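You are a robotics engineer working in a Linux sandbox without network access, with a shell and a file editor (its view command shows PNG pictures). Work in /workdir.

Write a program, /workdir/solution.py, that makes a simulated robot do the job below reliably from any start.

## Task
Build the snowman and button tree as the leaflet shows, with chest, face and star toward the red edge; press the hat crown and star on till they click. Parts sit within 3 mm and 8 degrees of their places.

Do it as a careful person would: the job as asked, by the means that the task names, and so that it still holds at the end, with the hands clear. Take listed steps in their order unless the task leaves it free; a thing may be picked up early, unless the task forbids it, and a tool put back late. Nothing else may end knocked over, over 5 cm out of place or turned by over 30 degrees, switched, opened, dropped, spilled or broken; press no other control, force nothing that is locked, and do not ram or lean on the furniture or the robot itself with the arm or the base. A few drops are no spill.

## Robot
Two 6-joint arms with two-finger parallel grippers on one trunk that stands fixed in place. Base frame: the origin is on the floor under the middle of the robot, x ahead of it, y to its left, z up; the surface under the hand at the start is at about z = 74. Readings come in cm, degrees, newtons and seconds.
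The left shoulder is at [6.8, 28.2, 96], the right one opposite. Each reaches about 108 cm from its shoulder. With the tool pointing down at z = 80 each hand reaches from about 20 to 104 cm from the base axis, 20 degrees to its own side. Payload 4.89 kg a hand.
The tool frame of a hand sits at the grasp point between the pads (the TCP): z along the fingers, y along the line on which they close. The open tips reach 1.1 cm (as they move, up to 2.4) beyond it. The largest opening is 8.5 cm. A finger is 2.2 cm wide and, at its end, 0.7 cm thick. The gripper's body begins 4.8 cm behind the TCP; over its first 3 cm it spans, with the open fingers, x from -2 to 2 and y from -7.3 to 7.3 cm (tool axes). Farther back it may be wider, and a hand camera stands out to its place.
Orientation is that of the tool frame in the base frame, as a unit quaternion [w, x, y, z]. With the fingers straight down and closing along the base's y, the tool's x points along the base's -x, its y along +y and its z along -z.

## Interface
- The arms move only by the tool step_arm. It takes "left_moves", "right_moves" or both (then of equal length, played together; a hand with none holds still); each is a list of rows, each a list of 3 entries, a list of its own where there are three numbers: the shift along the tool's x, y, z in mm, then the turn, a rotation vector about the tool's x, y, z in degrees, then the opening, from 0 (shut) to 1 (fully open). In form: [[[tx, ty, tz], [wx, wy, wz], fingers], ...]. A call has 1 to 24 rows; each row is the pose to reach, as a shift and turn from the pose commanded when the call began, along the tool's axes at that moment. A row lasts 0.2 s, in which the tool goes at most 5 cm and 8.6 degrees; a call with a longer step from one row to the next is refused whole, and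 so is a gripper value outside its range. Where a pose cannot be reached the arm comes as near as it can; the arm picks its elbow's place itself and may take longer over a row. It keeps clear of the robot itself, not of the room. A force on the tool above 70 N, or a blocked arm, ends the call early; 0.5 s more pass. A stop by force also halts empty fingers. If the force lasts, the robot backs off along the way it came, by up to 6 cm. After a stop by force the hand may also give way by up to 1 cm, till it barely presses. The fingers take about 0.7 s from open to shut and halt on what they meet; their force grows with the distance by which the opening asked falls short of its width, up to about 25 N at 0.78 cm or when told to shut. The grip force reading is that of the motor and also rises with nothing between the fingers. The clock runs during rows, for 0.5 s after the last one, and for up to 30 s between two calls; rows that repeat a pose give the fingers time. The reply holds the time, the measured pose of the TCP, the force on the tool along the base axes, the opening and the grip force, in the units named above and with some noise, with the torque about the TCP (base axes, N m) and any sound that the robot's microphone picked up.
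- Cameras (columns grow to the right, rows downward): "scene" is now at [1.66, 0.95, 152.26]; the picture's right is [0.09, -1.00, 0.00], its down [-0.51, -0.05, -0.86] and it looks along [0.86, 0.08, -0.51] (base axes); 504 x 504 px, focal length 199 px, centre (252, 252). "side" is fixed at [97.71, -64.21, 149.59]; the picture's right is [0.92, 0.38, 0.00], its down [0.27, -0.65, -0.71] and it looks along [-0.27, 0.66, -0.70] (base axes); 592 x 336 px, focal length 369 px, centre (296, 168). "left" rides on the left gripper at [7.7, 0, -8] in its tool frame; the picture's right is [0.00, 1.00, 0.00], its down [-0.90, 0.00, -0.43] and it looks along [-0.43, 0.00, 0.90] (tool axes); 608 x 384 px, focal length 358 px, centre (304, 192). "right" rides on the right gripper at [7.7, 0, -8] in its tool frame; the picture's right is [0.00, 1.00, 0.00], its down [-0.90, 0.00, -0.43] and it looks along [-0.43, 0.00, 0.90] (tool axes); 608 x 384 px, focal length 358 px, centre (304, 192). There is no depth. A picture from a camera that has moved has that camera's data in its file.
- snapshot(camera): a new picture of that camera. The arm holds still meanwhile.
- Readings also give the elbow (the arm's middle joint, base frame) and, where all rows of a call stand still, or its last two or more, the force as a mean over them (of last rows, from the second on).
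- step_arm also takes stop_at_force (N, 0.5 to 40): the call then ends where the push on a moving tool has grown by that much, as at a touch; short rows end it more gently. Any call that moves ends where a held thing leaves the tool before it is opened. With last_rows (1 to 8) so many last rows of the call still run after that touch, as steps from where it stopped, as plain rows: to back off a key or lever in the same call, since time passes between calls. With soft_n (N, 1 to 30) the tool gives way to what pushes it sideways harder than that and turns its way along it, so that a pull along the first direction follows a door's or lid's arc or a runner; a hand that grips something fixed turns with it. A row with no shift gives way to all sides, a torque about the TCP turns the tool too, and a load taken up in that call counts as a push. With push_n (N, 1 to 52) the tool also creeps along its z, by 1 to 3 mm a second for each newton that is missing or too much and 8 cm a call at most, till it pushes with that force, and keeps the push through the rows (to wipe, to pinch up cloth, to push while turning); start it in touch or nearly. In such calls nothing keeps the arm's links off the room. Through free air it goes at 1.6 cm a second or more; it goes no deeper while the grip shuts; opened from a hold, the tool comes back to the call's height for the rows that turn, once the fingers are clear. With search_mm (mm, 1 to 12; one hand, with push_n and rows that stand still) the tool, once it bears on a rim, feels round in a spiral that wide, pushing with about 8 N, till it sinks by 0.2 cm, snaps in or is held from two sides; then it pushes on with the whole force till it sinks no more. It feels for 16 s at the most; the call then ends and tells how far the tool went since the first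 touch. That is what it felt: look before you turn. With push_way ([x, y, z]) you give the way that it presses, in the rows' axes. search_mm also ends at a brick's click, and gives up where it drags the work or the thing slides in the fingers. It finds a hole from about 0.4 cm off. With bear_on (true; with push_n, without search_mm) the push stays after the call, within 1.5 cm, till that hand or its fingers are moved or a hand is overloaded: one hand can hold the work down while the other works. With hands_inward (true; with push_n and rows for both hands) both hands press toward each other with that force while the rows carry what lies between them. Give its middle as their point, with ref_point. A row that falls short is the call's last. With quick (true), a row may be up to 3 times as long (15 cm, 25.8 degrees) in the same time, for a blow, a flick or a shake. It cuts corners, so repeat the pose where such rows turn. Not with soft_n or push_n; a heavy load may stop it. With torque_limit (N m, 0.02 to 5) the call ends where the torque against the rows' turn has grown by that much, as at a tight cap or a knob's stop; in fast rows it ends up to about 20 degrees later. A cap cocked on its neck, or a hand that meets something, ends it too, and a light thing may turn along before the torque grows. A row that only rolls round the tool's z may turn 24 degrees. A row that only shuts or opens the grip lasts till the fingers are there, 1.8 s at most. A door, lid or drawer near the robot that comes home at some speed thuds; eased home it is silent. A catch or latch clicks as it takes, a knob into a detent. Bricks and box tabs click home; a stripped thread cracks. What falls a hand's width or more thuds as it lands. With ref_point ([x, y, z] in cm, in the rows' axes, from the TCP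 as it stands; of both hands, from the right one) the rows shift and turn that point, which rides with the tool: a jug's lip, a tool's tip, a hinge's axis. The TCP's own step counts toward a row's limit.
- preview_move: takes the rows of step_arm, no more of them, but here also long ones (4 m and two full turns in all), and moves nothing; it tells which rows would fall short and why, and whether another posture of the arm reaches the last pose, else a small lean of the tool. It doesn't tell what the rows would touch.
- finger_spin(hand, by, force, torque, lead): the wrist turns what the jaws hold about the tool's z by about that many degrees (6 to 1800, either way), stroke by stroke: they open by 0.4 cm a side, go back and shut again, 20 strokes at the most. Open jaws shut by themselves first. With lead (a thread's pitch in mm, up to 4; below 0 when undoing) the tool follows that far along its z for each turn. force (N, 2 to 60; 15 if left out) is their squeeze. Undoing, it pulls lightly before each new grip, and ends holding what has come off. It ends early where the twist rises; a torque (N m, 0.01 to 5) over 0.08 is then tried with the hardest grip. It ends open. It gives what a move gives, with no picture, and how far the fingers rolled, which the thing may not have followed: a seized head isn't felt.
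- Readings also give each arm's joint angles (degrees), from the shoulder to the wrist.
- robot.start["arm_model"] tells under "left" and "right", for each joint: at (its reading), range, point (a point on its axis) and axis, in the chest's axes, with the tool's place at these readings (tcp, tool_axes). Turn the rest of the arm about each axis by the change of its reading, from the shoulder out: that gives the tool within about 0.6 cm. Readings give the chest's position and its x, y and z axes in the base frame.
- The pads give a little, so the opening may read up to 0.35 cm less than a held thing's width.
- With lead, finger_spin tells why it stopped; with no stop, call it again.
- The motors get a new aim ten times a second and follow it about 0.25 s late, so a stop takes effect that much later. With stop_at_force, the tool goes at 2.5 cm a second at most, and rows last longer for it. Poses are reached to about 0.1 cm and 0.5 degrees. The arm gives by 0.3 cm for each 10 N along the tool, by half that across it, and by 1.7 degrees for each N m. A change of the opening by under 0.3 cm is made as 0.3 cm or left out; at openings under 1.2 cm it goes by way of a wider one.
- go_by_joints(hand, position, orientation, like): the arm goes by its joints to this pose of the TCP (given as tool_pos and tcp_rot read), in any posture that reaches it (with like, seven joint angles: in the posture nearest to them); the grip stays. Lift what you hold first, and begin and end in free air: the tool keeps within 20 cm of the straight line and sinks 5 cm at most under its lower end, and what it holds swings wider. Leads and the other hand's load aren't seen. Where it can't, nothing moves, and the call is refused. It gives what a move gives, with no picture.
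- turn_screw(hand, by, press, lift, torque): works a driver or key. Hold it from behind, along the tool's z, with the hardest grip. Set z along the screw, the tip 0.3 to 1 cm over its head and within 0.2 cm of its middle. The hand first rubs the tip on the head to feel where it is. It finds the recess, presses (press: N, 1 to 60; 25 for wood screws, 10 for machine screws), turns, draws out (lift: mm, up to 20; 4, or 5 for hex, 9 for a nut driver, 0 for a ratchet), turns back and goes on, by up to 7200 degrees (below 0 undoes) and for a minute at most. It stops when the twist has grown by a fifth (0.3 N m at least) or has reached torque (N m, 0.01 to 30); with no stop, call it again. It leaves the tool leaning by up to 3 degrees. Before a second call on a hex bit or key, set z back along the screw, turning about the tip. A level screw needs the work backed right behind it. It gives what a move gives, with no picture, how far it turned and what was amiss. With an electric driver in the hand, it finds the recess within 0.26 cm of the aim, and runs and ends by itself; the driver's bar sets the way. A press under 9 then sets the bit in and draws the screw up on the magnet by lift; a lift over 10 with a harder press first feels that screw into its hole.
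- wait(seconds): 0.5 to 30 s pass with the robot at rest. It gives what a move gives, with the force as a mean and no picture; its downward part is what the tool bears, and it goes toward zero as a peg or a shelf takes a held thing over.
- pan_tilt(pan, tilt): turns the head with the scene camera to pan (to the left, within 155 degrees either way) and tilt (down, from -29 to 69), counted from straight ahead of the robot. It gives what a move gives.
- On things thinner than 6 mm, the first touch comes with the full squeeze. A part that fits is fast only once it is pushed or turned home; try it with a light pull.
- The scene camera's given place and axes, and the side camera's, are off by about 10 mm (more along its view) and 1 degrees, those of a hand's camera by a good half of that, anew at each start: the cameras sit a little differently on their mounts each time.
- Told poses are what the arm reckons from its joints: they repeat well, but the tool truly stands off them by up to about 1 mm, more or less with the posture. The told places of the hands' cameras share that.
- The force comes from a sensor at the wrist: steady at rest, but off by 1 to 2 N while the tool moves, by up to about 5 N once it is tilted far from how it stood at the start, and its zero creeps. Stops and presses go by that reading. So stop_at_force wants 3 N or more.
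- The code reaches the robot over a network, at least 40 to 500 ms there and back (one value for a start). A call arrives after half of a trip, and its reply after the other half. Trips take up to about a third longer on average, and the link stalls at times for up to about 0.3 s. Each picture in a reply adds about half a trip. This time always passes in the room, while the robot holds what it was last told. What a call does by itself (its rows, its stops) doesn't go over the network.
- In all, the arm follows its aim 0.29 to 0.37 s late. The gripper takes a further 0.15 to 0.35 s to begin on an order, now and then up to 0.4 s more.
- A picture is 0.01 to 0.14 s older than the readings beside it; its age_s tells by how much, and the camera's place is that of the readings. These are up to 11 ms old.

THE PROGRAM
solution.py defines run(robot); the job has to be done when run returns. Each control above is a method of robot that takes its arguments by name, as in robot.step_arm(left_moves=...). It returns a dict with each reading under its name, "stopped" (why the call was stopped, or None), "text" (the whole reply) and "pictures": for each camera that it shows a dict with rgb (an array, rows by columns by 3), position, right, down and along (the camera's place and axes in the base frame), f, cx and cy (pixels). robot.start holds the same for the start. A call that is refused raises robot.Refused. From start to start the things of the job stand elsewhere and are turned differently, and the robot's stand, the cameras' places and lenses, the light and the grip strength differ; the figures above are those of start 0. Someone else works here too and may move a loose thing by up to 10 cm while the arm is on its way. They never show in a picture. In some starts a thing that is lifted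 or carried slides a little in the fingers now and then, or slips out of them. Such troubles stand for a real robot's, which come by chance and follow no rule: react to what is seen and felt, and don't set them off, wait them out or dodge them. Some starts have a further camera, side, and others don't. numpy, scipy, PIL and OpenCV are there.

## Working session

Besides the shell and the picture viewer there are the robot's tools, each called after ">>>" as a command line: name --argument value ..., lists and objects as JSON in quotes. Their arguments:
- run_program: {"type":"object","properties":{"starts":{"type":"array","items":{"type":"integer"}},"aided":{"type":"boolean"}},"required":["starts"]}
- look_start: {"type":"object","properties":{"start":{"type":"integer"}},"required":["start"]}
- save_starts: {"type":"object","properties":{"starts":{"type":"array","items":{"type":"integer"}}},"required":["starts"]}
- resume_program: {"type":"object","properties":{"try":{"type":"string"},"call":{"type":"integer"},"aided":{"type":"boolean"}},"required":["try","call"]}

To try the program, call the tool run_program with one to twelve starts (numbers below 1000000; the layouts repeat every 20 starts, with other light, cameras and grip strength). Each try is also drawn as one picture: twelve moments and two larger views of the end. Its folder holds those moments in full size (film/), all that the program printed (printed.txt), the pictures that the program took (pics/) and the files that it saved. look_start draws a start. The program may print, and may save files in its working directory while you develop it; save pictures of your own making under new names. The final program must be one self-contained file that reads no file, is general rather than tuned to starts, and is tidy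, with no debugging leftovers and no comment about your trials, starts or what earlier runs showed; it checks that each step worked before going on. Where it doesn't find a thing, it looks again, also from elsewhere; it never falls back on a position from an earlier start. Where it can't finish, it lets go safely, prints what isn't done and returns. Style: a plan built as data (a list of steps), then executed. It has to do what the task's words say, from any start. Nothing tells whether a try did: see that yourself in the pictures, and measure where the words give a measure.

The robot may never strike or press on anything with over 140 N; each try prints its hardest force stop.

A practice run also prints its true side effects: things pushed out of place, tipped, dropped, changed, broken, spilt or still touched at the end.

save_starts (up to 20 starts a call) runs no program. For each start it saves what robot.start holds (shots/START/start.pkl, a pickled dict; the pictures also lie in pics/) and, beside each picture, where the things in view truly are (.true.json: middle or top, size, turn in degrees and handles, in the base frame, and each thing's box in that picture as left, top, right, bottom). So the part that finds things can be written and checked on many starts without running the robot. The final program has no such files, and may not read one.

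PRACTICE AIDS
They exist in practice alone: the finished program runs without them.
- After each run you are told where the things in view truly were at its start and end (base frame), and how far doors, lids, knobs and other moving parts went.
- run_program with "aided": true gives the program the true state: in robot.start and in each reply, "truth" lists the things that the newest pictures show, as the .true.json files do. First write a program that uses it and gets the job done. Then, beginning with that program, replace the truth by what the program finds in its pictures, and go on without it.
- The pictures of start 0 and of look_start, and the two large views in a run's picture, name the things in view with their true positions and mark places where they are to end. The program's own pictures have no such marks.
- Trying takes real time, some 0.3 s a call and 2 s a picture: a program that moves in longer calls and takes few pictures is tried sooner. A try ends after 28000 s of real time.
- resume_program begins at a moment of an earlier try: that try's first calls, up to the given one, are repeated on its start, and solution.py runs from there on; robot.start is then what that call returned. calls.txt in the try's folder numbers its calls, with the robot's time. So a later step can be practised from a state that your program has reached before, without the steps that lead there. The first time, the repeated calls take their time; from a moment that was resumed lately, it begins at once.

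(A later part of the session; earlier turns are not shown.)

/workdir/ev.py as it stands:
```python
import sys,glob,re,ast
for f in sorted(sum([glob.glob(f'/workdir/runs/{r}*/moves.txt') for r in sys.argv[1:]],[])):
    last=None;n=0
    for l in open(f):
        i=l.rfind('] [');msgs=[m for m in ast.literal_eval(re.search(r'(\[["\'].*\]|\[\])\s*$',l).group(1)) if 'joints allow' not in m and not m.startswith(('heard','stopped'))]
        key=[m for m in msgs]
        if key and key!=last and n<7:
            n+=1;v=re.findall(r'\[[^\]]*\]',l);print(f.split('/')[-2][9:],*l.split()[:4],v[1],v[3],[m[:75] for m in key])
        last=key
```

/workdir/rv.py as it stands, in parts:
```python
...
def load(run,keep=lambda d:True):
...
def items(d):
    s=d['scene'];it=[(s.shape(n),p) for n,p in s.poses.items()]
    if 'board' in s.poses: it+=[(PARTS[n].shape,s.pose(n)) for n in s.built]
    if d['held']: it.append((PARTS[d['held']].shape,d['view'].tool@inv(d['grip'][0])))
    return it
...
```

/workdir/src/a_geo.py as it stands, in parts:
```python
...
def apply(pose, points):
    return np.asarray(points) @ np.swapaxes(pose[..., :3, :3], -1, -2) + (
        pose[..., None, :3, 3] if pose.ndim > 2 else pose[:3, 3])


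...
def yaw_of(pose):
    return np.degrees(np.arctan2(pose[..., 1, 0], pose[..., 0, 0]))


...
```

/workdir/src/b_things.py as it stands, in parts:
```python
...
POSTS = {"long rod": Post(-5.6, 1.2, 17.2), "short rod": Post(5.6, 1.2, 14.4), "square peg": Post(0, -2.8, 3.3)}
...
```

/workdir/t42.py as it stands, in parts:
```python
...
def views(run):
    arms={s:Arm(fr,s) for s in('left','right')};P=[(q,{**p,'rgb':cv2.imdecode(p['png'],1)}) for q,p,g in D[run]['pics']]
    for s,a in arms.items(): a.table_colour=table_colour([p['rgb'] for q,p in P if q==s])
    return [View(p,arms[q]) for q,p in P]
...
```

```bash
cd /workdir; cat src/f_plan.py src/e_scene.py
```

```text
# ---------------------------------------------------------------- planning

LIFT_LEVEL, TRAVEL_LEVEL = 9.0, 23.0
LINK_RADIUS = 6.5
LINK_SKIN = LINK_RADIUS * np.array([(0, 0, -1)] + [(r * np.cos(a), r * np.sin(a), z) for r, z in ((1, 0), (0.7, -0.7))
                                           for a in np.arange(8) * np.pi / 4])
Pick = namedtuple("Pick", "cost arm grip opening tool cramped")
Place = namedtuple("Place", "cost part tool short")
# A way to move a part: the pick, and where it is put down first if that grip cannot bring it to its goal.
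Transfer = namedtuple("Transfer", "cost pick stages", defaults=[None])


def parking(arm):
    return shift(PARKED_AT, -PARKED_AT * arm.sign, arm.base[2] + 12) @ facing(0, 0)


def raised(pose, level):
    return shift(z=np.maximum(level - pose[..., 2, 3], 0)) @ pose


def height_under(heights, points):
    column, row = np.clip((points[:, :2] - MAP_CORNER) / CELL + 0.5, 0, np.subtract(MAP_SIZE, 1)).astype(int).T
    return heights[row, column]


def room(arm, heights, tool, gap, load=np.zeros((0, 3))):
    """How far a hand at this pose could sink before it, its arm or its load touches something."""
    joints = arm.joints(tool)
    if np.isnan(joints).any():
        return -np.inf
    elbow, first, second, _ = (link[:3, 3] for link in arm.links(joints))
    centres = [first + (elbow - first) * part for part in (0, 0.2, 0.4)]
    centres += [second + (first - second) * part for part in (0, 0.5)] + [second + 6 * tool[:3, 2]]
    points = np.vstack([apply(tool, hand_points(round(gap, 1))), apply(tool, load), *(c + LINK_SKIN for c in centres)])
    idle = parking(arm)[:3, 3] * [1, -1, 1] - [2, 0, 7]
    if np.any((norm(points[:, :2] - idle[:2], axis=1) < 13) & (points[:, 2] > idle[2])):
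        return -np.inf
    return (points[:, 2] - height_under(heights, points)).min()


def effort(arm, tools, level, start):
    """The cost of going from one tool pose to others, by way of this level."""
    turning = np.nan_to_num(abs(arm.joints(tools) - arm.joints(start)), nan=90).max(-1) / 200
    across = np.maximum(tools[..., 1, 3] * arm.sign - 10, 0) / 15
    return arm.strain(tools) + arm.strain(raised(tools, level)) + turning + across


def plan_picks(scene, arms, name, pose, spoilt=()):
    """The ways to take a part lying at this pose; grips that are tight, high or near spoilt ones cost more."""
    grips = PARTS[name].grips
    tools = pose @ np.array([grip.tool for grip in grips])
    wide, tight = scene.terrain(0.5, name), scene.terrain(0, name)
    picks = []
    for arm in arms:
        costs = effort(arm, tools, scene.table + LIFT_LEVEL, arm.aim)
        costs += np.minimum(arm.strain(raised(tools, scene.table + TRAVEL_LEVEL)), 2)
        for grip, tool, cost in zip(grips, tools, costs):
            if not np.isfinite(cost) or abs(tool[2, 1]) > 0.15 or tool[2, 2] > -0.45:
                continue
            tool = level_jaws(tool, middle_of(name, pose))
            cost += grip.cost + sum(2 for other in spoilt if apart(other, tool)[1] < 25)
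            ways = []
            for terrain, spare, extra in ((wide, 1.6, 0), (tight, 1.6, 0.8), (tight, 0.8, 1.5)):
                lift = max(0.1 - min(room(arm, terrain, tool, gap) for gap in (grip.width + spare, grip.width)), 0)
                if lift <= grip.leeway:
                    higher = grip._replace(tool=inv(pose) @ shift(z=lift) @ pose @ grip.tool)
                    tightness = extra + 4 * lift + 14 * lift ** 2
                    ways.append(Pick(cost + tightness, arm, higher, grip.width + spare, shift(z=lift) @ tool,
                                     cramped=tightness > 1.4 and not PARTS[name].period))
                if lift == 0:
                    break
            picks += sorted(ways, key=lambda pick: pick.cost)[:1]
    return sorted(picks, key=lambda pick: pick.cost)


def firm(picks):
    return [pick for pick in picks if pick.grip.firm]


def level_jaws(tool, pivot):
    """The tool turned about the pivot until its jaws close horizontally."""
    axis = np.cross(tool[:3, 1], (0, 0, 1))
    angle = -np.degrees(np.arcsin(tool[2, 1]))
    return shift(*pivot) @ nudge(np.r_[0, 0, 0, axis / norm(axis) * angle]) @ shift(*-pivot) @ tool


def plan_place(scene, heights, arm, start, grip, goals, may_fall):
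    """The cheapest way to bring a gripped part to one of its goal poses, or None.

    A part on a rod may be let go short of its place, where the hand can follow no deeper.
    """
    tools, best = goals @ grip.tool, None
    costs = effort(arm, tools, scene.table + TRAVEL_LEVEL, start) + np.where(tools[:, 2, 2] < -0.4, 0, np.inf)
    for k in np.argsort(costs):
        if not np.isfinite(costs[k]) or best and costs[k] > best.cost - 0.5 * best.short:
            break
        short = max(0.05 - min(room(arm, heights, tools[k], grip.width + spare) for spare in (0, 1.2)), 0)
        if short <= may_fall and (best is None or costs[k] + 0.5 * short < best.cost):
            best = Place(costs[k] + 0.5 * short, goals[k], shift(z=short) @ tools[k], short)
    return best


def plan_transfer(scene, name, picks, goals, may_fall):
    """The cheapest way to bring the part to a goal with one of these picks, or None."""
    heights, best, hopeless = scene.terrain(0, name), None, set()
    for pick in picks:
        if best and pick.cost > best.cost:
            break
        # Grips that differ only by a turn about a round part's axis are of one kind.
        kind = (pick.arm, *(goals @ pick.grip.tool).mean(0).round(1).ravel())
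        place = kind not in hopeless and plan_place(scene, heights, pick.arm, pick.tool, pick.grip, goals, may_fall)
        if not place:
            hopeless.add(kind)
        elif best is None or pick.cost + place.cost < best.cost:
            best = Transfer(pick.cost + place.cost, pick)
    return best


def free_spots(scene, name, near):
    """Clear, level places on the trays and the table to put a part down, the handiest first."""
    heights = scene.terrain(0.3, name)
    around = np.vstack([lathe([(r, 0) for r in np.arange(0, 4.6, 0.5)], 24)])
    seen = [scene.poses[other][:2, 3] for other in ("blue tray", "tan tray", "board") if other in scene.poses]
    low, high = np.min(seen, 0) - 9, np.max(seen, 0) + 9
    spots = [np.array([x, y, 0]) for x in np.arange(low[0], high[0], 1.5) for y in np.arange(low[1], high[1], 1.5)]
    rated = []
    for spot in spots:
        spot[2] = scene.ground(spot)
        if spot[2] < scene.table + 1 and np.all(abs(height_under(heights, around + spot) - spot[2]) < 0.1):
            cluttered = np.mean(height_under(heights, 2.5 * around + spot) > spot[2] + 1)
            on_table = spot[2] == scene.table
            rated.append((abs(spot[0] - 58) / 20 + norm(spot[:2] - near[:2]) / 40 + 8 * cluttered + on_table, spot))
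    chosen = []
    for _, spot in sorted(rated, key=lambda item: item[0]):
        if len(chosen) < 3 and all(norm(spot - other) > 7 for other in chosen):
            chosen.append(spot)
    return chosen


def aside(scene, name, pose):
    """Resting poses on free spots for a part that stands or lies as in this pose."""
    rest = min(PARTS[name].rests, key=lambda rest: abs(tilt_of(rest) - tilt_of(pose)))
    return np.array([shift(*spot) @ turn(Z, yaw) @ rest
                     for spot in free_spots(scene, name, pose[:3, 3]) for yaw in range(0, 360, 30)]).reshape(-1, 4, 4)


def plan_staging(scene, arms, name, picks, goals, may_fall):
    """The cheapest way to put a part down elsewhere, at best so that a new grip can place it, or None."""
    ways, yaws = [], turn(Z, np.arange(0, 360, 30))
    for spot in free_spots(scene, name, scene.poses[name][:3, 3]):
        for rest, turns in product(PARTS[name].rests, yaws[:, None] if PARTS[name].period else [yaws]):
            stages = shift(*spot) @ turns @ rest
            first = plan_transfer(scene, name, picks[:40], stages, 0.3)
            if first:
                second = plan_transfer(scene, name, firm(plan_picks(scene, arms, name, stages[0])), goals, may_fall)
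                ways.append(Transfer(first.cost + (second.cost if second else 4.5), first.pick, stages))
        if any(way.cost < 3 for way in ways):
            break
    return min(ways, key=lambda way: way.cost, default=None)


def plan_drag(scene, arm, name):
    """How the shut finger tips can drag a flat part into the open: their pose on its top and their way. Or None."""
    pose, heights = scene.poses[name], scene.terrain(0, name)
    points = np.vstack([apply(pose, piece.points) for piece in PARTS[name].shape])
    centre, ground, top = middle_of(name, pose), points[:, 2].min(), points[:, 2].max()
    foot, around = centre + 0.85 * (points - centre), centre + lathe([(r, 0) for r in np.arange(1, 5.5, 0.3)])
    ways = [way for way in lathe([(3, 0)], 24)
            if all(np.all(abs(height_under(heights, foot + way * share) - ground) < 0.2) for share in (0.4, 0.7, 1))]
    if top - ground > 1.9 or not ways:
        return None
    way = min(ways, key=lambda way: np.mean(height_under(heights, around + way) > ground + 0.2))
    tools = shift(*centre[:2], top + finger_reach(0)) @ facing(np.arange(0, 360, 30), 0)
    costs = effort(arm, tools, scene.table + LIFT_LEVEL, arm.aim)
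    for k in np.argsort(costs):
        if np.isfinite(costs[k]) and all(room(arm, heights, shift(*way * share) @ tools[k], 0) > 0 for share in (0, 1)):
            return tools[k], way
    return None


def plan_view(scene, arm, target, distance, heading, lean, level=0.0, load=np.zeros((0, 3))):
    """A free tool pose from which the camera looks at the target, as near as may be to the one asked for."""
    heights = scene.terrain(1.0)
    farther, turned, leaned = np.array(list(product((0, -4, 5, 11), range(-180, 180, 15), range(-48, 25, 8)))).T
    tools = facing(heading + turned, np.clip(lean + leaned, -20, 45))
    eyes = tools @ CAMERA
    tools[:, :3, 3] = target - (distance + farther)[:, None] * eyes[:, :3, 2] - eyes[:, :3, 3]
    costs = abs(farther) / 6 + abs(turned) / 90 + abs(leaned) / 25 + 0.5 * arm.strain(tools)
    costs += 0.3 * arm.strain(raised(tools, scene.table + TRAVEL_LEVEL)) + np.where(tools[:, 2, 3] < level, np.inf, 0)
    for k in np.argsort(costs):
        if np.isfinite(costs[k]) and room(arm, heights, tools[k], arm.opening, load) > 1.5:
            return tools[k]
    return None


def plan_path(scene, arm, goal, gap, load, low):
    """Tool poses to the goal: straight if it is near, else up, across and down. None if there is no way.

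    With low, the hand stays close over the table where it has plenty of room there.
    """
    distance, angle = apart(arm.aim, goal)
    if distance < 9 and angle < 30:
        heights, path = scene.terrain(0.3), arm.line(arm.aim, goal, 2.0)
        if all(room(arm, heights, pose, gap, load) > 0.5 for pose in path):
            return path + [goal]
    levels = [LIFT_LEVEL, LIFT_LEVEL + 5] * low + [TRAVEL_LEVEL + rise for rise in (0, 4, 8, 14)]
    for level in levels:
        heights, ends = scene.terrain(1.5 if level >= TRAVEL_LEVEL else 3), []
        for pose in (arm.aim, goal):
            higher = raised(pose, scene.table + level - np.arange(40))
            ends.append(next((up for up, cost in zip(higher, arm.strain(higher)) if np.isfinite(cost)), pose))
        if np.isnan(arm.joints(np.array(ends))).any():
            continue
        swing = arm.swing(*ends)
        least = min(1.0, *(room(arm, heights, end, gap, load) for end in ends)) if level == levels[-1] else 1.0
        if all(room(arm, heights, pose, gap, load) >= least for pose in swing):
            up = arm.line(arm.aim, ends[0]) + [ends[0]] if apart(arm.aim, ends[0])[0] > 0.3 else []
            down = [ends[1]] + arm.line(ends[1], goal) if apart(goal, ends[1])[0] > 0.3 else []
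            return up + swing + down + [goal]
    return None

# ---------------------------------------------------------------- the scene

WORK_AREA = np.array([[30.0, -60.0], [120.0, 60.0]])
# A wall stands to the left: the arm keeps within this bound at first, then within so far of the blue tray's middle.
LEFT_BOUND, TRAY_TO_BOUND = 53.0, 29.5
FLOORS = {"board": BOARD_TOP, "blue tray": TRAY_FLOOR, "tan tray": TRAY_FLOOR}
LEAFLET_FOOT = box((1, 9, 17), np.arange(-18, 19, 6), [0])
CELL, MAP_CORNER, MAP_SIZE = 0.2, np.array([0.0, -90.0]), (750, 900)


def grid(xs, ys, z, yaws):
    x, y, yaw = np.array(list(product(xs, ys, yaws))).T
    return shift(x, y, z) @ turn(Z, yaw)


def moved(shape, pose, colour=None):
    """The solids of a shape in another frame; without a colour they only hide things."""
    planes = inv(pose)
    return [Piece(colour, apply(pose, piece.points), piece.faces @ planes) for piece in shape if piece.faces is not None]


def middle_of(name, pose):
    return apply(pose, (0, 0, PARTS[name].height / 2))


def sureness(found):
    return found.support * found.points / (found.points + 4)


class Scene:
    """Where things are believed to be, and how they are found in views."""

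    def __init__(self, table):
        self.table = table
        self.left_bound = LEFT_BOUND
        self.poses = {}
        self.built = {}
        self.missed = {name: [] for name in PARTS}

    def pose(self, name):
        return self.poses["board"] @ self.built[name] if name in self.built else self.poses[name]

    def parts(self):
        return [name for name in PARTS if name in self.built and "board" in self.poses or name in self.poses]

    def ground(self, point):
        """The height of what a loose part rests on there."""
        tops = [self.pose(name)[2, 3] + PARTS[name].height for name in self.built
                if norm(self.pose(name)[:2, 3] - point[:2]) < 1.2]
        if tops:
            return max(tops)
        floors = [rise for name, rise in FLOORS.items() if name in self.poses and self.covers(name, point)]
        return self.table + max(floors, default=0)

    def covers(self, name, points):
        """Which of the points lie over the board or over a tray."""
        return np.all(abs(apply(inv(self.poses[name]), points)[..., :2]) < FURNISHINGS[name].bulk[0].max(0)[:2], -1)

    def forget(self, name):
        """Notes that a loose part is not where it was believed to be."""
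        self.missed[name].append(middle_of(name, self.poses.pop(name)))

    def shape(self, name):
        if name == "board":
            return FURNISHINGS[name].shape + [
                piece for part, pose in self.built.items() for piece in moved(PARTS[part].shape, pose)]
        return (PARTS.get(name) or FURNISHINGS[name]).shape

    def unexplained(self, view, sought):
        """The pixels that show neither the fingers, the leaflet nor a known part other than those sought."""
        covered = np.zeros(view.free.shape, np.uint8)
        for name in self.parts() + ["leaflet"] * ("leaflet" in self.poses):
            if name not in sought:
                for piece in self.shape(name):
                    fill(covered, view.project(apply(self.pose(name), piece.points)), 1)
        return view.free & (covered == 0)

    def find_furnishing(self, name, views):
        """Looks all over the views for the board, a tray or the leaflet, and notes it if it is there."""
        patch, (first, last) = FURNISHINGS[name].patch, FURNISHINGS[name].yaws
        coarse = grid(*[np.arange(*span, 3.0) for span in WORK_AREA.T], self.table, np.arange(first, last, 9))
        if name == "leaflet":
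            for other in set(FLOORS) & set(self.poses):
                coarse = coarse[~self.covers(other, apply(coarse, LEAFLET_FOOT)).any(1)]
        scores, rated = scan(views, patch, coarse, 1.8), []
        for _ in range(3):
            rough = coarse[np.argmax(scores)]
            scores[norm(coarse[:, :2, 3] - rough[:2, 3], axis=1) < 5] = -1
            for twin in FURNISHINGS[name].twins:
                fine = rough @ grid(np.arange(-3, 3.1, 0.6), np.arange(-3, 3.1, 0.6), 0, np.arange(-10, 11, 2) + twin)
                contrast = scan(views, patch, fine, 0.8)
                found = fit(views, self.shape(name), fine[np.argmax(contrast)], [2, 2, 0, 0, 0, 5],
                            reaches=(14, 10, 7, 5, 4), slack=4)
                rated.append((contrast.max() * found.support, found))
        rating, best = max(rated, key=lambda item: item[0])
        DEBUG and print('   ', name, [(round(r, 2), round(f.support, 2), f.points) for r, f in rated[:3]])
        if rating > 0.06 and best.support > 0.5:
            self.poses[name] = best.pose

    def resting_poses(self, name, point):
        part = PARTS[name]
        spot = shift(point[0], point[1], self.ground(point))
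        poses = []
        for rest in part.rests:
            yaws = range(0, max(part.period, 1), 5) if rest is UPRIGHT else ALL_ROUND
            poses += [spot @ turn(Z, yaw) @ rest for yaw in yaws]
        return poses

    def settle(self, name, views, pose):
        """Fits a loose part that rests on the ground."""
        part = PARTS[name]
        rocks = 2 if tilt_of(pose) > 20 else 0
        play = [1, 1, 0.03, rocks, rocks, 8 if part.period or rocks else 0]
        slack = max(0.1 * views[0].scale_at(pose[:3, 3]), 1.3)
        for reaches in ((7, 5), (4, 3)):
            lowest = min(apply(pose, piece.points)[:, 2].min() for piece in part.shape)
            pose = shift(z=self.ground(middle_of(name, pose)) - lowest) @ pose
            found = fit(views, part.shape, pose, play, shift(*middle_of(name, pose)), reaches, slack)
            pose = found.pose
        return found

    def face_front(self, name, views, pose):
        return pose @ turn(Z, 180) if name == "chest" and not shows_front(views, PARTS[name].shape, pose) else pose

    def sight(self, name, view, point, radius, free):
        """The part as one view shows it near a point: how sure that is, and its pose."""
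        score, pose = match(view, PARTS[name].shape, self.resting_poses(name, point), radius, free)
        if score < 0.12:
            return 0.0, pose
        found = self.settle(name, [view], pose)
        return sureness(found) * min(1, 0.6 + score), found.pose

    def find_parts(self, names, views):
        """Looks all over the views for these parts and notes them; for a missing part a faint sighting will do."""
        sightings = []
        for view in views:
            free = self.unexplained(view, names)
            for name in names:
                core = PARTS[name].shape[0]
                for point in blobs(view, core.colour, max(np.ptp(core.points[:, 0]) / 2, 1.3), free, self.table + 1.3, 5):
                    if np.all((point[:2] > WORK_AREA[0]) & (point[:2] < WORK_AREA[1])):
                        sure, pose = self.sight(name, view, point, 1.5, free)
                        sightings.append((name, sure, pose, middle_of(name, pose), view))
        rated = []
        for name, sure, pose, centre, _ in sightings:
            alike = [(other, view) for its, other, _, at, view in sightings if its == name and norm(at - centre) < 0.8]
            rated.append((sure + 0.3 * sum(max(other - 0.6, 0) for other, _ in alike), name, sure, pose, centre))
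        found = {}
        for rating, name, sure, pose, centre in sorted(rated, key=lambda item: -item[0]):
            if name in found or any(norm(centre - other) < 1.8 for other in found.values()):
                continue
            if sure > 0.62 or sure > 0.35 and name not in self.poses and self.unclaimed(name, centre):
                found[name] = centre
                self.poses[name] = self.face_front(name, views, pose)
        for name in set(names) & set(self.poses) - set(found):
            if any(norm(middle_of(name, self.poses[name]) - centre) < 1.8 for centre in found.values()):
                del self.poses[name]
        return found

    def unclaimed(self, name, point):
        """Whether no known part lies at the point, and this one has not been missed there."""
        taken = [middle_of(other, self.pose(other)) for other in self.parts()] + self.missed[name]
        return all(norm(point - other) > 2.5 for other in taken)

    def track(self, name, views):
        """Follows a furnishing that has hardly moved. Tells whether it is there; None if out of sight."""
        if name not in self.poses:
            return False
        found = fit(views, self.shape(name), self.poses[name], [1, 1, 0, 0, 0, 3], reaches=(10, 6, 4, 3, 2), slack=2)
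        DEBUG and print('   track', name, round(found.support, 2), found.points, six_of(inv(self.poses[name]) @ found.pose)[[0, 1, 5]].round(2))
        if found.points < 60:
            return None
        if found.support > 0.65:
            self.poses[name] = found.pose
        return found.support > 0.65

    def terrain(self, margin, without=None):
        """A map of how high things stand, each widened by the margin."""
        blocks = [(apply(pose, block), FURNISHINGS[name].margin + margin)
                  for name, pose in self.poses.items() if name in FURNISHINGS for block in FURNISHINGS[name].bulk]
        blocks += [(apply(self.pose(name), piece.points), 0.2 + margin)
                   for name in self.parts() if name != without for piece in PARTS[name].shape]
        heights = np.full(MAP_SIZE[::-1], self.table, np.float32)
        for points, wider in sorted(blocks, key=lambda block: block[0][:, 2].max()):
            corners = cv2.convexHull(((points[:, :2] - MAP_CORNER) / CELL).round().astype(np.int32))
            cv2.fillConvexPoly(heights, corners, float(points[:, 2].max()))
            cv2.polylines(heights, [corners], True, float(points[:, 2].max()), int(2 * wider / CELL + 0.5))
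        heights[int((self.left_bound - MAP_CORNER[1]) / CELL):] = 300
        return heights
```

```bash
cd /workdir; cat src/a_geo.py src/b_things.py; cat dbg.py; cat mk.sh ed.py
```

```text
"""Builds the snowman and the button tree on the snow board.

Lengths are in cm, angles in degrees, poses are 4 x 4 matrices in the base frame.
"""
import re
from collections import namedtuple
from functools import lru_cache
from itertools import product

import cv2
import numpy as np
from scipy.ndimage import gaussian_filter1d
from scipy.spatial import ConvexHull
from scipy.spatial.transform import Rotation

# ---------------------------------------------------------------- geometry

X, Y, Z = 0, 1, 2


def turn(axis, degrees):
    """The pose turned about one axis; an array of angles gives an array of poses."""
    angle = np.radians(degrees)
    pose = np.zeros(np.shape(angle) + (4, 4))
    j, k = (axis + 1) % 3, (axis + 2) % 3
    pose[..., axis, axis] = pose[..., 3, 3] = 1
    pose[..., j, j] = pose[..., k, k] = np.cos(angle)
    pose[..., k, j], pose[..., j, k] = np.sin(angle), -np.sin(angle)
    return pose


def shift(x=0.0, y=0.0, z=0.0):
    pose = turn(Z, np.zeros(np.broadcast(x, y, z).shape))
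    pose[..., 0, 3], pose[..., 1, 3], pose[..., 2, 3] = x, y, z
    return pose


def nudge(six):
    """The pose given by a shift and a rotation vector."""
    pose = shift(*six[:3])
    pose[:3, :3] = Rotation.from_rotvec(six[3:], degrees=True).as_matrix()
    return pose


def six_of(pose):
    return np.r_[pose[:3, 3], Rotation.from_matrix(pose[:3, :3]).as_rotvec(degrees=True)]


def apply(pose, points):
    return np.asarray(points) @ np.swapaxes(pose[..., :3, :3], -1, -2) + (
        pose[..., None, :3, 3] if pose.ndim > 2 else pose[:3, 3])


def wrap(angle, period=360):
    return (angle + period / 2) % period - period / 2


def yaw_of(pose):
    return np.degrees(np.arctan2(pose[..., 1, 0], pose[..., 0, 0]))


def tilt_of(pose):
    return np.degrees(np.arccos(np.clip(pose[..., 2, 2], -1, 1)))


def apart(a, b):
    """The distance and the angle between two poses."""
    six = six_of(inv(a) @ b)
    return norm(six[:3]), norm(six[3:])


def facing(heading, lean):
    """The tool pointing down, its body leaning toward the heading and its camera on top."""
    return turn(Z, heading) @ turn(Y, 180 + np.asarray(lean))


inv, norm = np.linalg.inv, np.linalg.norm

# ---------------------------------------------------------------- the things of the job

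# A convex piece of one colour. A hollow one is a hole with that colour round it.
Piece = namedtuple("Piece", "colour points faces hollow", defaults=[False])


def solid(colour, points):
    hull = ConvexHull(points)
    return Piece(colour, hull.points[hull.vertices], np.unique(hull.equations.round(4), axis=0))


def mark(colour, points):
    """A flat patch of colour on a solid."""
    return Piece(colour, np.array(points, float), None)


def box(xs, ys, zs):
    return np.array(list(product(xs, ys, zs)), float)


def lathe(profile, count=32):
    """A round body about z from its (radius, height) profile."""
    angles = np.arange(count) * 2 * np.pi / count
    return np.array([(r * np.cos(a), r * np.sin(a), z) for r, z in profile for a in angles])


def disc(width, height, rounding):
    foot = [(width / 2 - rounding * inward, rounding * up) for inward, up in ((1, 0), (0.3, 0.3), (0, 1))]
    return lathe(foot + [(r, height - z) for r, z in foot])


def ball(width, height):
    return lathe([(np.sqrt(width ** 2 / 4 - z ** 2), z + height / 2) for z in np.linspace(-height / 2, height / 2, 11)])


def stick(start, end, start_radius, end_radius):
    along = np.subtract(end, start)
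    pose = shift(*start)
    pose[:3, :3] = Rotation.align_vectors([along], [[0, 0, 1]])[0].as_matrix()
    return apply(pose, lathe([(start_radius, 0), (end_radius, norm(along))], 10))


def finger_reach(gap):
    """How far the finger tips reach beyond the tool's origin at this opening."""
    return 2.4 - 5.715 * (1 - np.sqrt(1 - (gap / 11.43 - 0.109) ** 2))


def finger_blocks(gap):
    """Convex blocks round both fingers, in the tool frame."""
    tip, inner = finger_reach(gap), gap / 2
    pad = np.r_[box((-1.1, 1.1), (inner, inner + 0.75), [tip]),
                box((-1.1, 1.1), (inner, inner + 1.45), (tip - 0.6, tip - 3.75))]
    link = np.r_[box((-1.4, 1.4), (inner + 0.5, inner + 1.9), [tip - 3.2]),
                 box((-1.9, 1.9), (inner + 0.5, inner + 3.2), [tip - 4.6]),
                 box((-1.9, 1.9), (0.6, max(inner + 3.2, 6.0)), [-7.5])]
    return [block * [1, side, 1] for block in (pad, link) for side in (1, -1)]


def hand_blocks(gap):
    """Convex blocks round the whole gripper with its camera, in the tool frame."""
    camera = [(x, y, z) for x, z in ((6.4, -9.4), (8.6, -8.3), (10, -10.4), (7.6, -11.7)) for y in (-2.1, 2.1)]
    return finger_blocks(gap) + [
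        box((-2.2, 2.2), (-3.8, 3.8), (-4.8, -10.3)), lathe([(3.9, -10.3), (4.2, -20)], 12), np.array(camera),
        box((3, 7.6), (-1.5, 1.5), (-11.2, -12.8)), box((-5.7, -2.8), (-2.5, 2.5), (-8.3, -12.1))]


def skin(blocks, spacing):
    """Points spread over the faces of convex blocks."""
    points = [np.vstack(blocks)]
    for block in blocks:
        for corners in block[ConvexHull(block).simplices]:
            count = int(norm(corners - np.roll(corners, 1, 0), axis=1).max() / spacing) + 1
            shares = np.array([(i, j, count - i - j) for i in range(count + 1) for j in range(count + 1 - i)])
            points.append(shares @ corners / count)
    points = np.vstack(points)
    _, kept = np.unique((points / spacing * 1.3).round(), axis=0, return_index=True)
    return np.vstack([*blocks, points[kept]])


@lru_cache(maxsize=None)
def hand_points(gap):
    return skin(hand_blocks(gap), 0.6)


# A grip is a tool pose in the part's frame, the part's width between the pads, a cost, how much
# higher it may be taken, and whether it is firm enough to fit the part with.
Grip = namedtuple("Grip", "tool width cost leeway firm", defaults=[True])
Post = namedtuple("Post", "x y top")
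# period: the turn after which a part looks the same. rests: the ways in which it can lie, upright first.
# details: further outlines that show while it is held.
Part = namedtuple("Part", "shape height period rests grips details", defaults=[[]])
Furnishing = namedtuple("Furnishing", "patch shape bulk yaws twins margin")

UPRIGHT = np.eye(4)
LEANS = {33: 0.0, 42: 0.4, 22: 0.8, 52: 1.5}
ALL_ROUND = range(0, 360, 10)


def grips_on(width, low, headings=ALL_ROUND, leans=LEANS, rest=UPRIGHT, centre=(0, 0, 0), cost=0.0, leeway=0.7):
    """Grips with level jaws on a resting part, the pads' lowest corner this low over the ground.

    The tool leans, so that a rod coming up through the part passes in front of the palm.
    """
    x, y, _ = apply(rest, centre)
    return [Grip(inv(rest) @ shift(x, y, low) @ turn(Z, heading) @ shift(0.15 * np.sign(lean)) @ facing(0, lean)
                 @ shift(1.1 * np.sign(lean), 0, -finger_reach(width)), width, cost + extra, leeway)
            for heading in headings for lean, extra in leans.items()]


def ring(colour, width, height, rounding=0.15, low=0.15):
    grips = grips_on(width, low, leeway=0.5 * height - low)
    return Part([solid(colour, disc(width, height, rounding))], height, 0, [UPRIGHT], grips)


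def snowy(width, height, period, trimmings, grips):
    hole = Piece("white", lathe([(0.57, height + 0.01)]), None, hollow=True)
    return Part([solid("white", ball(width, height)), *trimmings], height, period, [UPRIGHT], grips, [hole])


def chest():
    arms = [solid("twig", stick((2 * side, 0, 2.17), (4.25 * side, 0, 3.12), 0.17, 0.17)) for side in (1, -1)]
    grips = [grip for slant in (0, 12, -12, 24, -24)
             for grip in grips_on(4.5, 1.0, (slant, slant + 180), cost=abs(slant) / 60)]
    return snowy(4.55, 3.7, 360, arms, grips)


def head():
    nose = solid("orange", stick((0, -1.6, 1.45), (0, -3.25, 1.45), 0.31, 0.06))
    grips = [grip for slant in (0, 12, -12, 24, -24, 36, -36)
             for grip in grips_on(3.6, 0.6, (slant + 90, slant - 90), cost=abs(slant) / 90)]
    return snowy(3.63, 3.0, 360, [nose], grips)


def gift():
    ribbons = [mark("yellow", box((-x, x), (-y, y), [2.42])) for x, y in ((0.22, 1.3), (1.3, 0.22))]
    return Part([solid("purple", box((-1.315, 1.315), (-1.315, 1.315), (0, 2.4))), *ribbons], 2.4, 90, [UPRIGHT],
                grips_on(2.6, 0.5, range(0, 360, 90)))


def star():
    kite = [(0, 0), (-0.54, 0.74), (0, 2.1), (0.54, 0.74)]
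    point = np.array([(x, y, z) for x, z in kite for y in (-0.58, 0.58)])
    shape = [solid("yellow", apply(shift(z=2.86) @ turn(Y, 72 * k), point)) for k in range(5)]
    lying = shift(0, 2.6, 0.95) @ turn(X, 95)
    steep = {45: 0.2, 38: 0.4, 55: 0.4, -45: 0.6, -38: 0.6, 0: 2}
    flat = {0: 0, 22: 0, 35: 0}
    by_points = grips_on(4.0, 0.15, (90, -90), steep, lying, (0, 0, 3.51), leeway=0.3)
    by_ends = grips_on(4.96, 0.15, (0, 180), flat, lying, (0, 0, 2.48), cost=2)
    by_stem = grips_on(1.8, 0.15, (90, -90), {0: 0}, lying, (0, 0, -0.1), cost=3)
    askew = [grip for side in (1, -1)
             for grip in grips_on(4.5, 0.15, (40 * side, 40 * side + 180), flat, lying, (0.55 * side, 0, 1.75), cost=4)]
    loose = [grip._replace(tool=turn(Z, face) @ grip.tool, firm=False)
             for grip in by_points + by_ends + by_stem + askew for face in (0, 180)]
    return Part(shape + [solid("yellow", disc(1.7, 2.05, 0.12))], 4.96, 180, [UPRIGHT, lying],
                grips_on(1.2, 2.35, (0, 180)) + loose)


PARTS = {
    "trunk": ring("brown", 2.22, 2.2, low=0.3), "gift": gift(), "snowball": snowy(5.45, 4.4, 0, [], grips_on(5.4, 1.3)),
    "chest": chest(), "scarf": ring("red", 4.03, 1.0, 0.25), "head": head(), "hat brim": ring("dark", 4.24, 0.9),
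    "hat band": ring("pink", 2.74, 0.9), "hat crown": ring("dark", 2.6, 2.0, low=0.3), "star": star(),
    **{f"{size} {colour} button": ring(colour, width, 1.1, 0.25)
       for colour, widths in (("green", (5.45, 4.54, 3.63, 2.72)), ("teal", (4.97, 4.07, 3.16, 2.26)))
       for size, width in zip(("widest", "large", "medium", "small"), widths)},
}

# In the board's frame the red edge lies toward -y, and so does the front of every part.
BOARD_TOP, TRAY_FLOOR, TRAY_RIM = 2.0, 0.5, 1.25
POSTS = {"long rod": Post(-5.6, 1.2, 17.2), "short rod": Post(5.6, 1.2, 14.4), "square peg": Post(0, -2.8, 3.3)}


def rod(length):
    """A rod with its tapered tip at the origin."""
    return lathe([(0.4, -length), (0.4, -0.35), (0.21, 0)], 16)


ROD_TIP = [solid("wood", rod(1.6)), solid(None, lathe([(0.9, -1.3), (0.9, -1.2)], 8))]


def board():
    slab = box((-10, 10), (-5.5, 5.5), (0, BOARD_TOP))
    rods = [rod(top - BOARD_TOP) + [x, y, top] for x, y, top in (POSTS["long rod"], POSTS["short rod"])]
    x, y, top = POSTS["square peg"]
    shape = [mark("white", box((-10, 10), (-5.5, 5.5), [BOARD_TOP + 0.01])),
             mark("red", box((-9.8, 9.8), (-5.3, -4.7), [BOARD_TOP + 0.02])),
             *[solid("wood", points) for points in rods], solid(None, slab)]
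    peg = box((x - 0.45, x + 0.45), (y - 0.45, y + 0.45), (0, top))
    return Furnishing(shape[0], shape, [slab, peg, *[points + [0, 0, 0.8] for points in rods]], (0, 180), (0, 180), 0.2)


def tray(colour, pegs=()):
    xs, ys = (-14.45, 14.45), (-13.35, 13.35)
    rims = [box((x, x - 0.4 * np.sign(x)), ys, [TRAY_RIM]) for x in xs]
    rims += [box(xs, (y, y - 0.4 * np.sign(y)), [TRAY_RIM]) for y in ys]
    bulk = [box(xs, ys, [TRAY_FLOOR]), *rims, *[lathe([(0.4, TRAY_FLOOR + 1)], 8) + [x, y, 0] for x, y in pegs]]
    return Furnishing(mark(colour, box(xs, ys, [TRAY_RIM])), [solid(colour, box(xs, ys, (0, TRAY_RIM)))],
                      bulk, (0, 90), (0, 90), 0.15)


def leaflet():
    face = mark("paper", apply(turn(Y, -62), box((0, 29.7), (-21, 21), [0])))
    steps = [box((0.53 * z, 18), (-21, 21), [z + 2]) for z in range(0, 26, 2)]
    return Furnishing(face, [face], steps, (-27, 28), (0,), 1.2)


# The tan tray has a peg for the star; it is allowed for in both corners in which it can be.
FURNISHINGS = {"board": board(), "blue tray": tray("blue"), "tan tray": tray("tan", [(9.2, -8.5), (-9.2, 8.5)]),
               "leaflet": leaflet()}

import pickle, time
print_calls=print
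class _Debug:
    t=0
    def __init__(s): s.log=[]
    def snap(s,tag,view,b):
        s.log.append(dict(tag=tag,pic=s.pic,side=view.arm.side,gap=view.gap,mount=view.arm.mount.copy(),gains=view.arm.table_colour,poses={k:v.copy() for k,v in b.scene.poses.items()},built=dict(b.scene.built),table=b.scene.table,held=b.held,grip=b.grip and tuple(b.grip),t=s.t,call=s.calls))
DEBUG=_Debug()
class _Robot:
    def __init__(s,r): s._r=r;s.start=r.start;s.Refused=r.Refused;DEBUG.calls=0;DEBUG.f=open('moves.txt','w');DEBUG.began=time.time();DEBUG.cpu=time.process_time()
    def __getattr__(s,n):
        def f(**k):
            if time.time()-DEBUG.began>2700 or DEBUG.calls>800 or time.process_time()-DEBUG.cpu>1200: raise RuntimeError('watchdog')
            rep=getattr(s._r,n)(**k);DEBUG.calls+=1
            if 't' in rep: DEBUG.t=rep['t']
            if n=='step_arm':
                q='left' if 'left_moves' in k else 'right'
                print_calls(DEBUG.calls,rep['t'],q,len(k[q+'_moves']),np.round(k[q+'_moves'][-1][0]).tolist(),round(k[q+'_moves'][-1][2],2),rep[q+'_tool_pos'],rep[q+'_finger_gap'],rep[q+'_wrist_force'],rep[q+'_joint angles'],[l for l in rep['text'].splitlines() if not re.match(r'(left|right)_|t:|chest|head',l)],file=DEBUG.f,flush=True)
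            if n=='snapshot':
                p=dict(rep['pictures'][k['camera']]);p['png']=cv2.imencode('.png',p.pop('rgb'))[1];DEBUG.pic=p
            for l in rep['text'].splitlines():
                if l.startswith('heard'): print('   ',l,'t',DEBUG.t,'call',DEBUG.calls)
            return rep
        return f
_run=run
def run(robot):
    import sys,builtins
    f=open('dbg.txt','w');op=builtins.print
    def pr(*a,**k):
        op(*[str(x).replace('np.float64','').replace('array','') for x in a],file=f,flush=True)
        if not str(a[0]).startswith(' ') and (len(a)==1 or not isinstance(a[1],float)): op(*a,f'(t {DEBUG.t} call {DEBUG.calls})')
    globals()['print']=pr
    np.set_printoptions(precision=2,suppress=True,linewidth=200)
    try: _run(_Robot(robot))
    finally: pr('   real',round(time.time()-DEBUG.began),'cpu',round(time.process_time()-DEBUG.cpu));pickle.dump(DEBUG.log,open('views.pkl','wb'))
cd /workdir; cat src/*.py dbg.py > solution.py; python -c "import ast;ast.parse(open('solution.py').read())"
import os
def sub(f,a,b):
    p=f if os.path.exists(f) else '/workdir/src/'+f;s=open(p).read()
    assert s.count(a)==1,(s.count(a),a)
    open(p,'w').write(s.replace(a,b))
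def between(f,start,end,b):
    p=f if os.path.exists(f) else '/workdir/src/'+f;s=open(p).read()
    assert s.count(start)==1,(s.count(start),start)
    i=s.index(start);j=s.index(end,i+1) if end else len(s)
    open(p,'w').write(s[:i]+b+s[j:])
```

```bash
cd /workdir; python ev.py 026 | cut -c1-330 | head -60; ls runs | tail -15
```

```text
803 257 529.3 right 6 [94.38, -9.07, 77.16] [17.1, 69.9, 0.0, 47.3, 144.8, 109.2, -147.4] ['the right forearm leant on something, up to 21 N']
810 431 924.2 right 14 [70.83, -15.8, 91.96] [19.8, 30.6, 0.0, 99.2, 154.5, 116.4, -136.0] ['stops so far: 1, the hardest at 95 N']
810 434 929.4 right 15 [70.86, -21.14, 92.01] [15.1, 32.1, 0.0, 86.0, 120.5, 114.7, -92.9] ['stops so far: 2, the hardest at 95 N']
810 437 934.2 right 16 [71.49, -20.77, 92.05] [14.2, 32.9, 0.0, 83.4, 117.5, 111.4, -87.4] ['stops so far: 3, the hardest at 95 N']
810 440 939.0 right 19 [71.07, -20.69, 90.18] [12.9, 33.3, 0.0, 84.6, 118.4, 107.3, -83.6] ['stops so far: 4, the hardest at 95 N']
810 443 944.4 right 18 [70.61, -23.96, 88.2] [9.0, 36.9, 0.0, 78.5, 105.3, 103.5, -55.7] ['stops so far: 5, the hardest at 95 N']
810 446 948.5 right 12 [70.86, -22.6, 88.22] [10.9, 35.5, 0.0, 82.4, 113.3, 105.8, -72.2] ['stops so far: 6, the hardest at 95 N']
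810 447 950.3 right 12 [71.18, -24.08, 88.32] [9.6, 32.4, 0.0, 89.9, 125.8, 105.9, -93.8] ['stops so far: 7, the hardest at 95 N']
819 312 672.1 right 6 [77.99, 14.63, 78.43] [22.7, 63.1, 0.0, 57.8, 140.9, 62.8, 127.5] ['the right forearm leant on something, up to 47 N', 'hardest press of base, trunk or arm so far: 47 N']
819 314 679.6 right 22 [32.16, -31.94, 107.66] [-7.1, -34.6, 0.0, 123.1, 87.7, 90.4, -7.3] ['hardest press of base, trunk or arm so far: 47 N']
025_start709
025_start713
025_start717
026_start800
026_start803
026_start804
026_start805
026_start806
026_start807
026_start809
026_start810
026_start811
026_start812
026_start814
026_start819
```

```bash
cd /workdir; cat rv.py | head -60; cat > q1.py <<'E'
from rv import *
import pickle
for run,call in (('026_start803',257),('026_start819',312)):
    L=pickle.load(open(f'runs/{run}/views.pkl','rb'))
    e=[x for x in L if x['call']<call][-1]
    print(run,e['tag'],e['call'])
    B=e['poses']['board']
    for n,p in POSTS.items(): print(' ',n,apply(B,p).round(1))
    for n in ('leaflet','blue tray','tan tray'):
        if n in e['poses']: print(' ',n,e['poses'][n][:3,3].round(1),yaw_of(e['poses'][n]).round())
    print(list(e['built']))
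E
python q1.py; grep -n "^25[4-9] " runs/026_start803/moves.txt | cut -c1-260;  grep -n "^31[0-4] " runs/026_start819/moves.txt | cut -c1-260
```

```text
from dev import *
def load(run,keep=lambda d:True):
    f=glob.glob(f'/workdir/runs/{run}*/views.pkl')[0] if '_' in run else glob.glob(f'/workdir/runs/*_start{run}/views.pkl')[-1]
    L=pickle.load(open(f,'rb'));arms={s:Arm(fr,s) for s in('left','right')};out=[]
    for s,a in arms.items():
        S=[cv2.imdecode(d['pic']['png'],1) for d in L[:10] if d['side']==s and d['tag']=='survey']
        a.table_colour=table_colour(S) if S and f.split('/')[-2]<'023' else [e for e in L if e['side']==s][-1]['gains']
    for k,d in enumerate(L):
        d['k']=k
        if not keep(d): continue
        a=arms[d['side']];a.mount=[e for e in L if e['side']==d['side']][-1]['mount'];a.gap=d['gap']
        p=dict(d['pic']);p['rgb']=cv2.imdecode(p.pop('png'),1);d['rgb']=p['rgb']
        d['view']=View(p,a);s=Scene(d['table']);s.poses=dict(d['poses']);s.built=dict(d['built']);d['scene']=s;out.append(d)
    return out
def items(d):
    s=d['scene'];it=[(s.shape(n),p) for n,p in s.poses.items()]
    if 'board' in s.poses: it+=[(PARTS[n].shape,s.pose(n)) for n in s.built]
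    if d['held']: it.append((PARTS[d['held']].shape,d['view'].tool@inv(d['grip'][0])))
    return it
if __name__=='__main__':
    L=load(sys.argv[1])
    if len(sys.argv)==2:
        print(' | '.join(f"{k} {d['tag']} c{d['call']}" for k,d in enumerate(L)))
    else:
        ks=eval(sys.argv[2]);raw=len(sys.argv)>3 and 'r' in sys.argv[3]
        mont([L[k]['rgb'][...,::-1] if raw else draw(L[k]['view'],items(L[k])) for k in ks],2 if len(ks)<7 else 3,1 if len(ks)<7 else .75,'v/a.png',[f"{k} {L[k]['tag']}" for k in ks])
026_start803 pregrip medium green button 256
  long rod [77.1 -2.3 91.1]
  short rod [69.5  5.9 88.3]
  square peg [76.3  4.5 77.2]
  leaflet [98.3 27.1 73.9] -11.0
  blue tray [74.2 31.2 73.9] -0.0
  tan tray [ 72.  -27.4  73.9] -8.0
['trunk', 'gift', 'snowball', 'chest', 'scarf', 'head', 'hat brim', 'hat band', 'hat crown', 'widest green button', 'widest teal button', 'large green button', 'large teal button']
026_start819 pregrip small teal button 311
  long rod [67.1  1.2 91.2]
  short rod [78.2 -0.5 88.4]
  square peg [72.1 -3.6 77.3]
  leaflet [92.5 19.6 74. ] 1.0
  blue tray [69.4 24.9 74. ] 0.0
  tan tray [ 67.6 -32.4  74. ] -3.0
['trunk', 'gift', 'snowball', 'chest', 'scarf', 'head', 'hat brim', 'hat band', 'hat crown', 'widest green button', 'widest teal button', 'large green button', 'large teal button', 'medium green button', 'medium teal button', 'small green button']
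181:255 527.1 right 4 [8.0, -2.0, 48.0] 0.62 [94.2, -8.93, 78.83] 5.28 [-5.0, -0.6, -2.1] [17.2, 68.2, 0.0, 47.7, 143.0, 109.2, -147.3] ["right joints allow a turn about the tool's z of: [320.0, -20.0]"]
182:257 529.3 right 6 [-13.0, 0.0, 19.0] 0.62 [94.38, -9.07, 77.16] 5.28 [-4.4, -0.2, -1.8] [17.1, 69.9, 0.0, 47.3, 144.8, 109.2, -147.4] ["right joints allow a turn about the tool's z of: [320.0, -20.0]", 'the right forearm leant on something, up to 21 N']
183:258 530.6 right 3 [33.0, 0.0, -50.0] 0.62 [94.22, -8.97, 82.48] 5.28 [-4.5, -1.4, -2.5] [17.2, 65.5, 0.0, 47.6, 140.1, 109.2, -147.4] ["right joints allow a turn about the tool's z of: [320.0, -20.0]", 'the right forearm leant on something, up to 21 N']
184:259 536.6 right 24 [70.0, 22.0, -104.0] 1.0 [93.72, -11.13, 94.98] 8.49 [-2.7, -0.1, -1.4] [9.9, 54.4, 0.0, 46.6, 124.1, 85.3, -5.4] ["right joints allow a turn about the tool's z of: [180.0, -170.0]"]
219:310 669.5 right 4 [9.0, 0.0, 48.0] 0.45 [77.76, 14.49, 79.6] 3.85 [1.1, -0.8, -1.3] [22.7, 61.7, 0.0, 58.1, 139.2, 62.8, 127.5] ["right joints allow a turn about the tool's z of: [40.0, -300.0]"]
220:312 672.1 right 6 [-13.0, 0.0, 19.0] 0.45 [77.99, 14.63, 78.43] 3.85 [1.1, -0.9, -1.1] [22.7, 63.1, 0.0, 57.8, 140.9, 62.8, 127.5] ["right joints allow a turn about the tool's z of: [40.0, -300.0]", 'the right forearm leant on something, up to 47 N', 'hard
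221:313 673.6 right 3 [33.0, 1.0, -50.0] 0.45 [77.85, 14.54, 83.28] 3.85 [1.2, -1.1, -1.2] [22.7, 59.1, 0.0, 57.4, 135.9, 62.8, 127.5] ["right joints allow a turn about the tool's z of: [40.0, -300.0]", 'the right forearm leant on something, up to 47 N', 'hard
222:314 679.6 right 22 [-318.0, -369.0, -497.0] 0.45 [32.16, -31.94, 107.66] 3.85 [0.3, -0.2, -0.7] [-7.1, -34.6, 0.0, 123.1, 87.7, 90.4, -7.3] ["right joints allow a turn about the tool's z of: [180.0, -160.0]", 'hardest press of base, trunk or arm so far: 47
```

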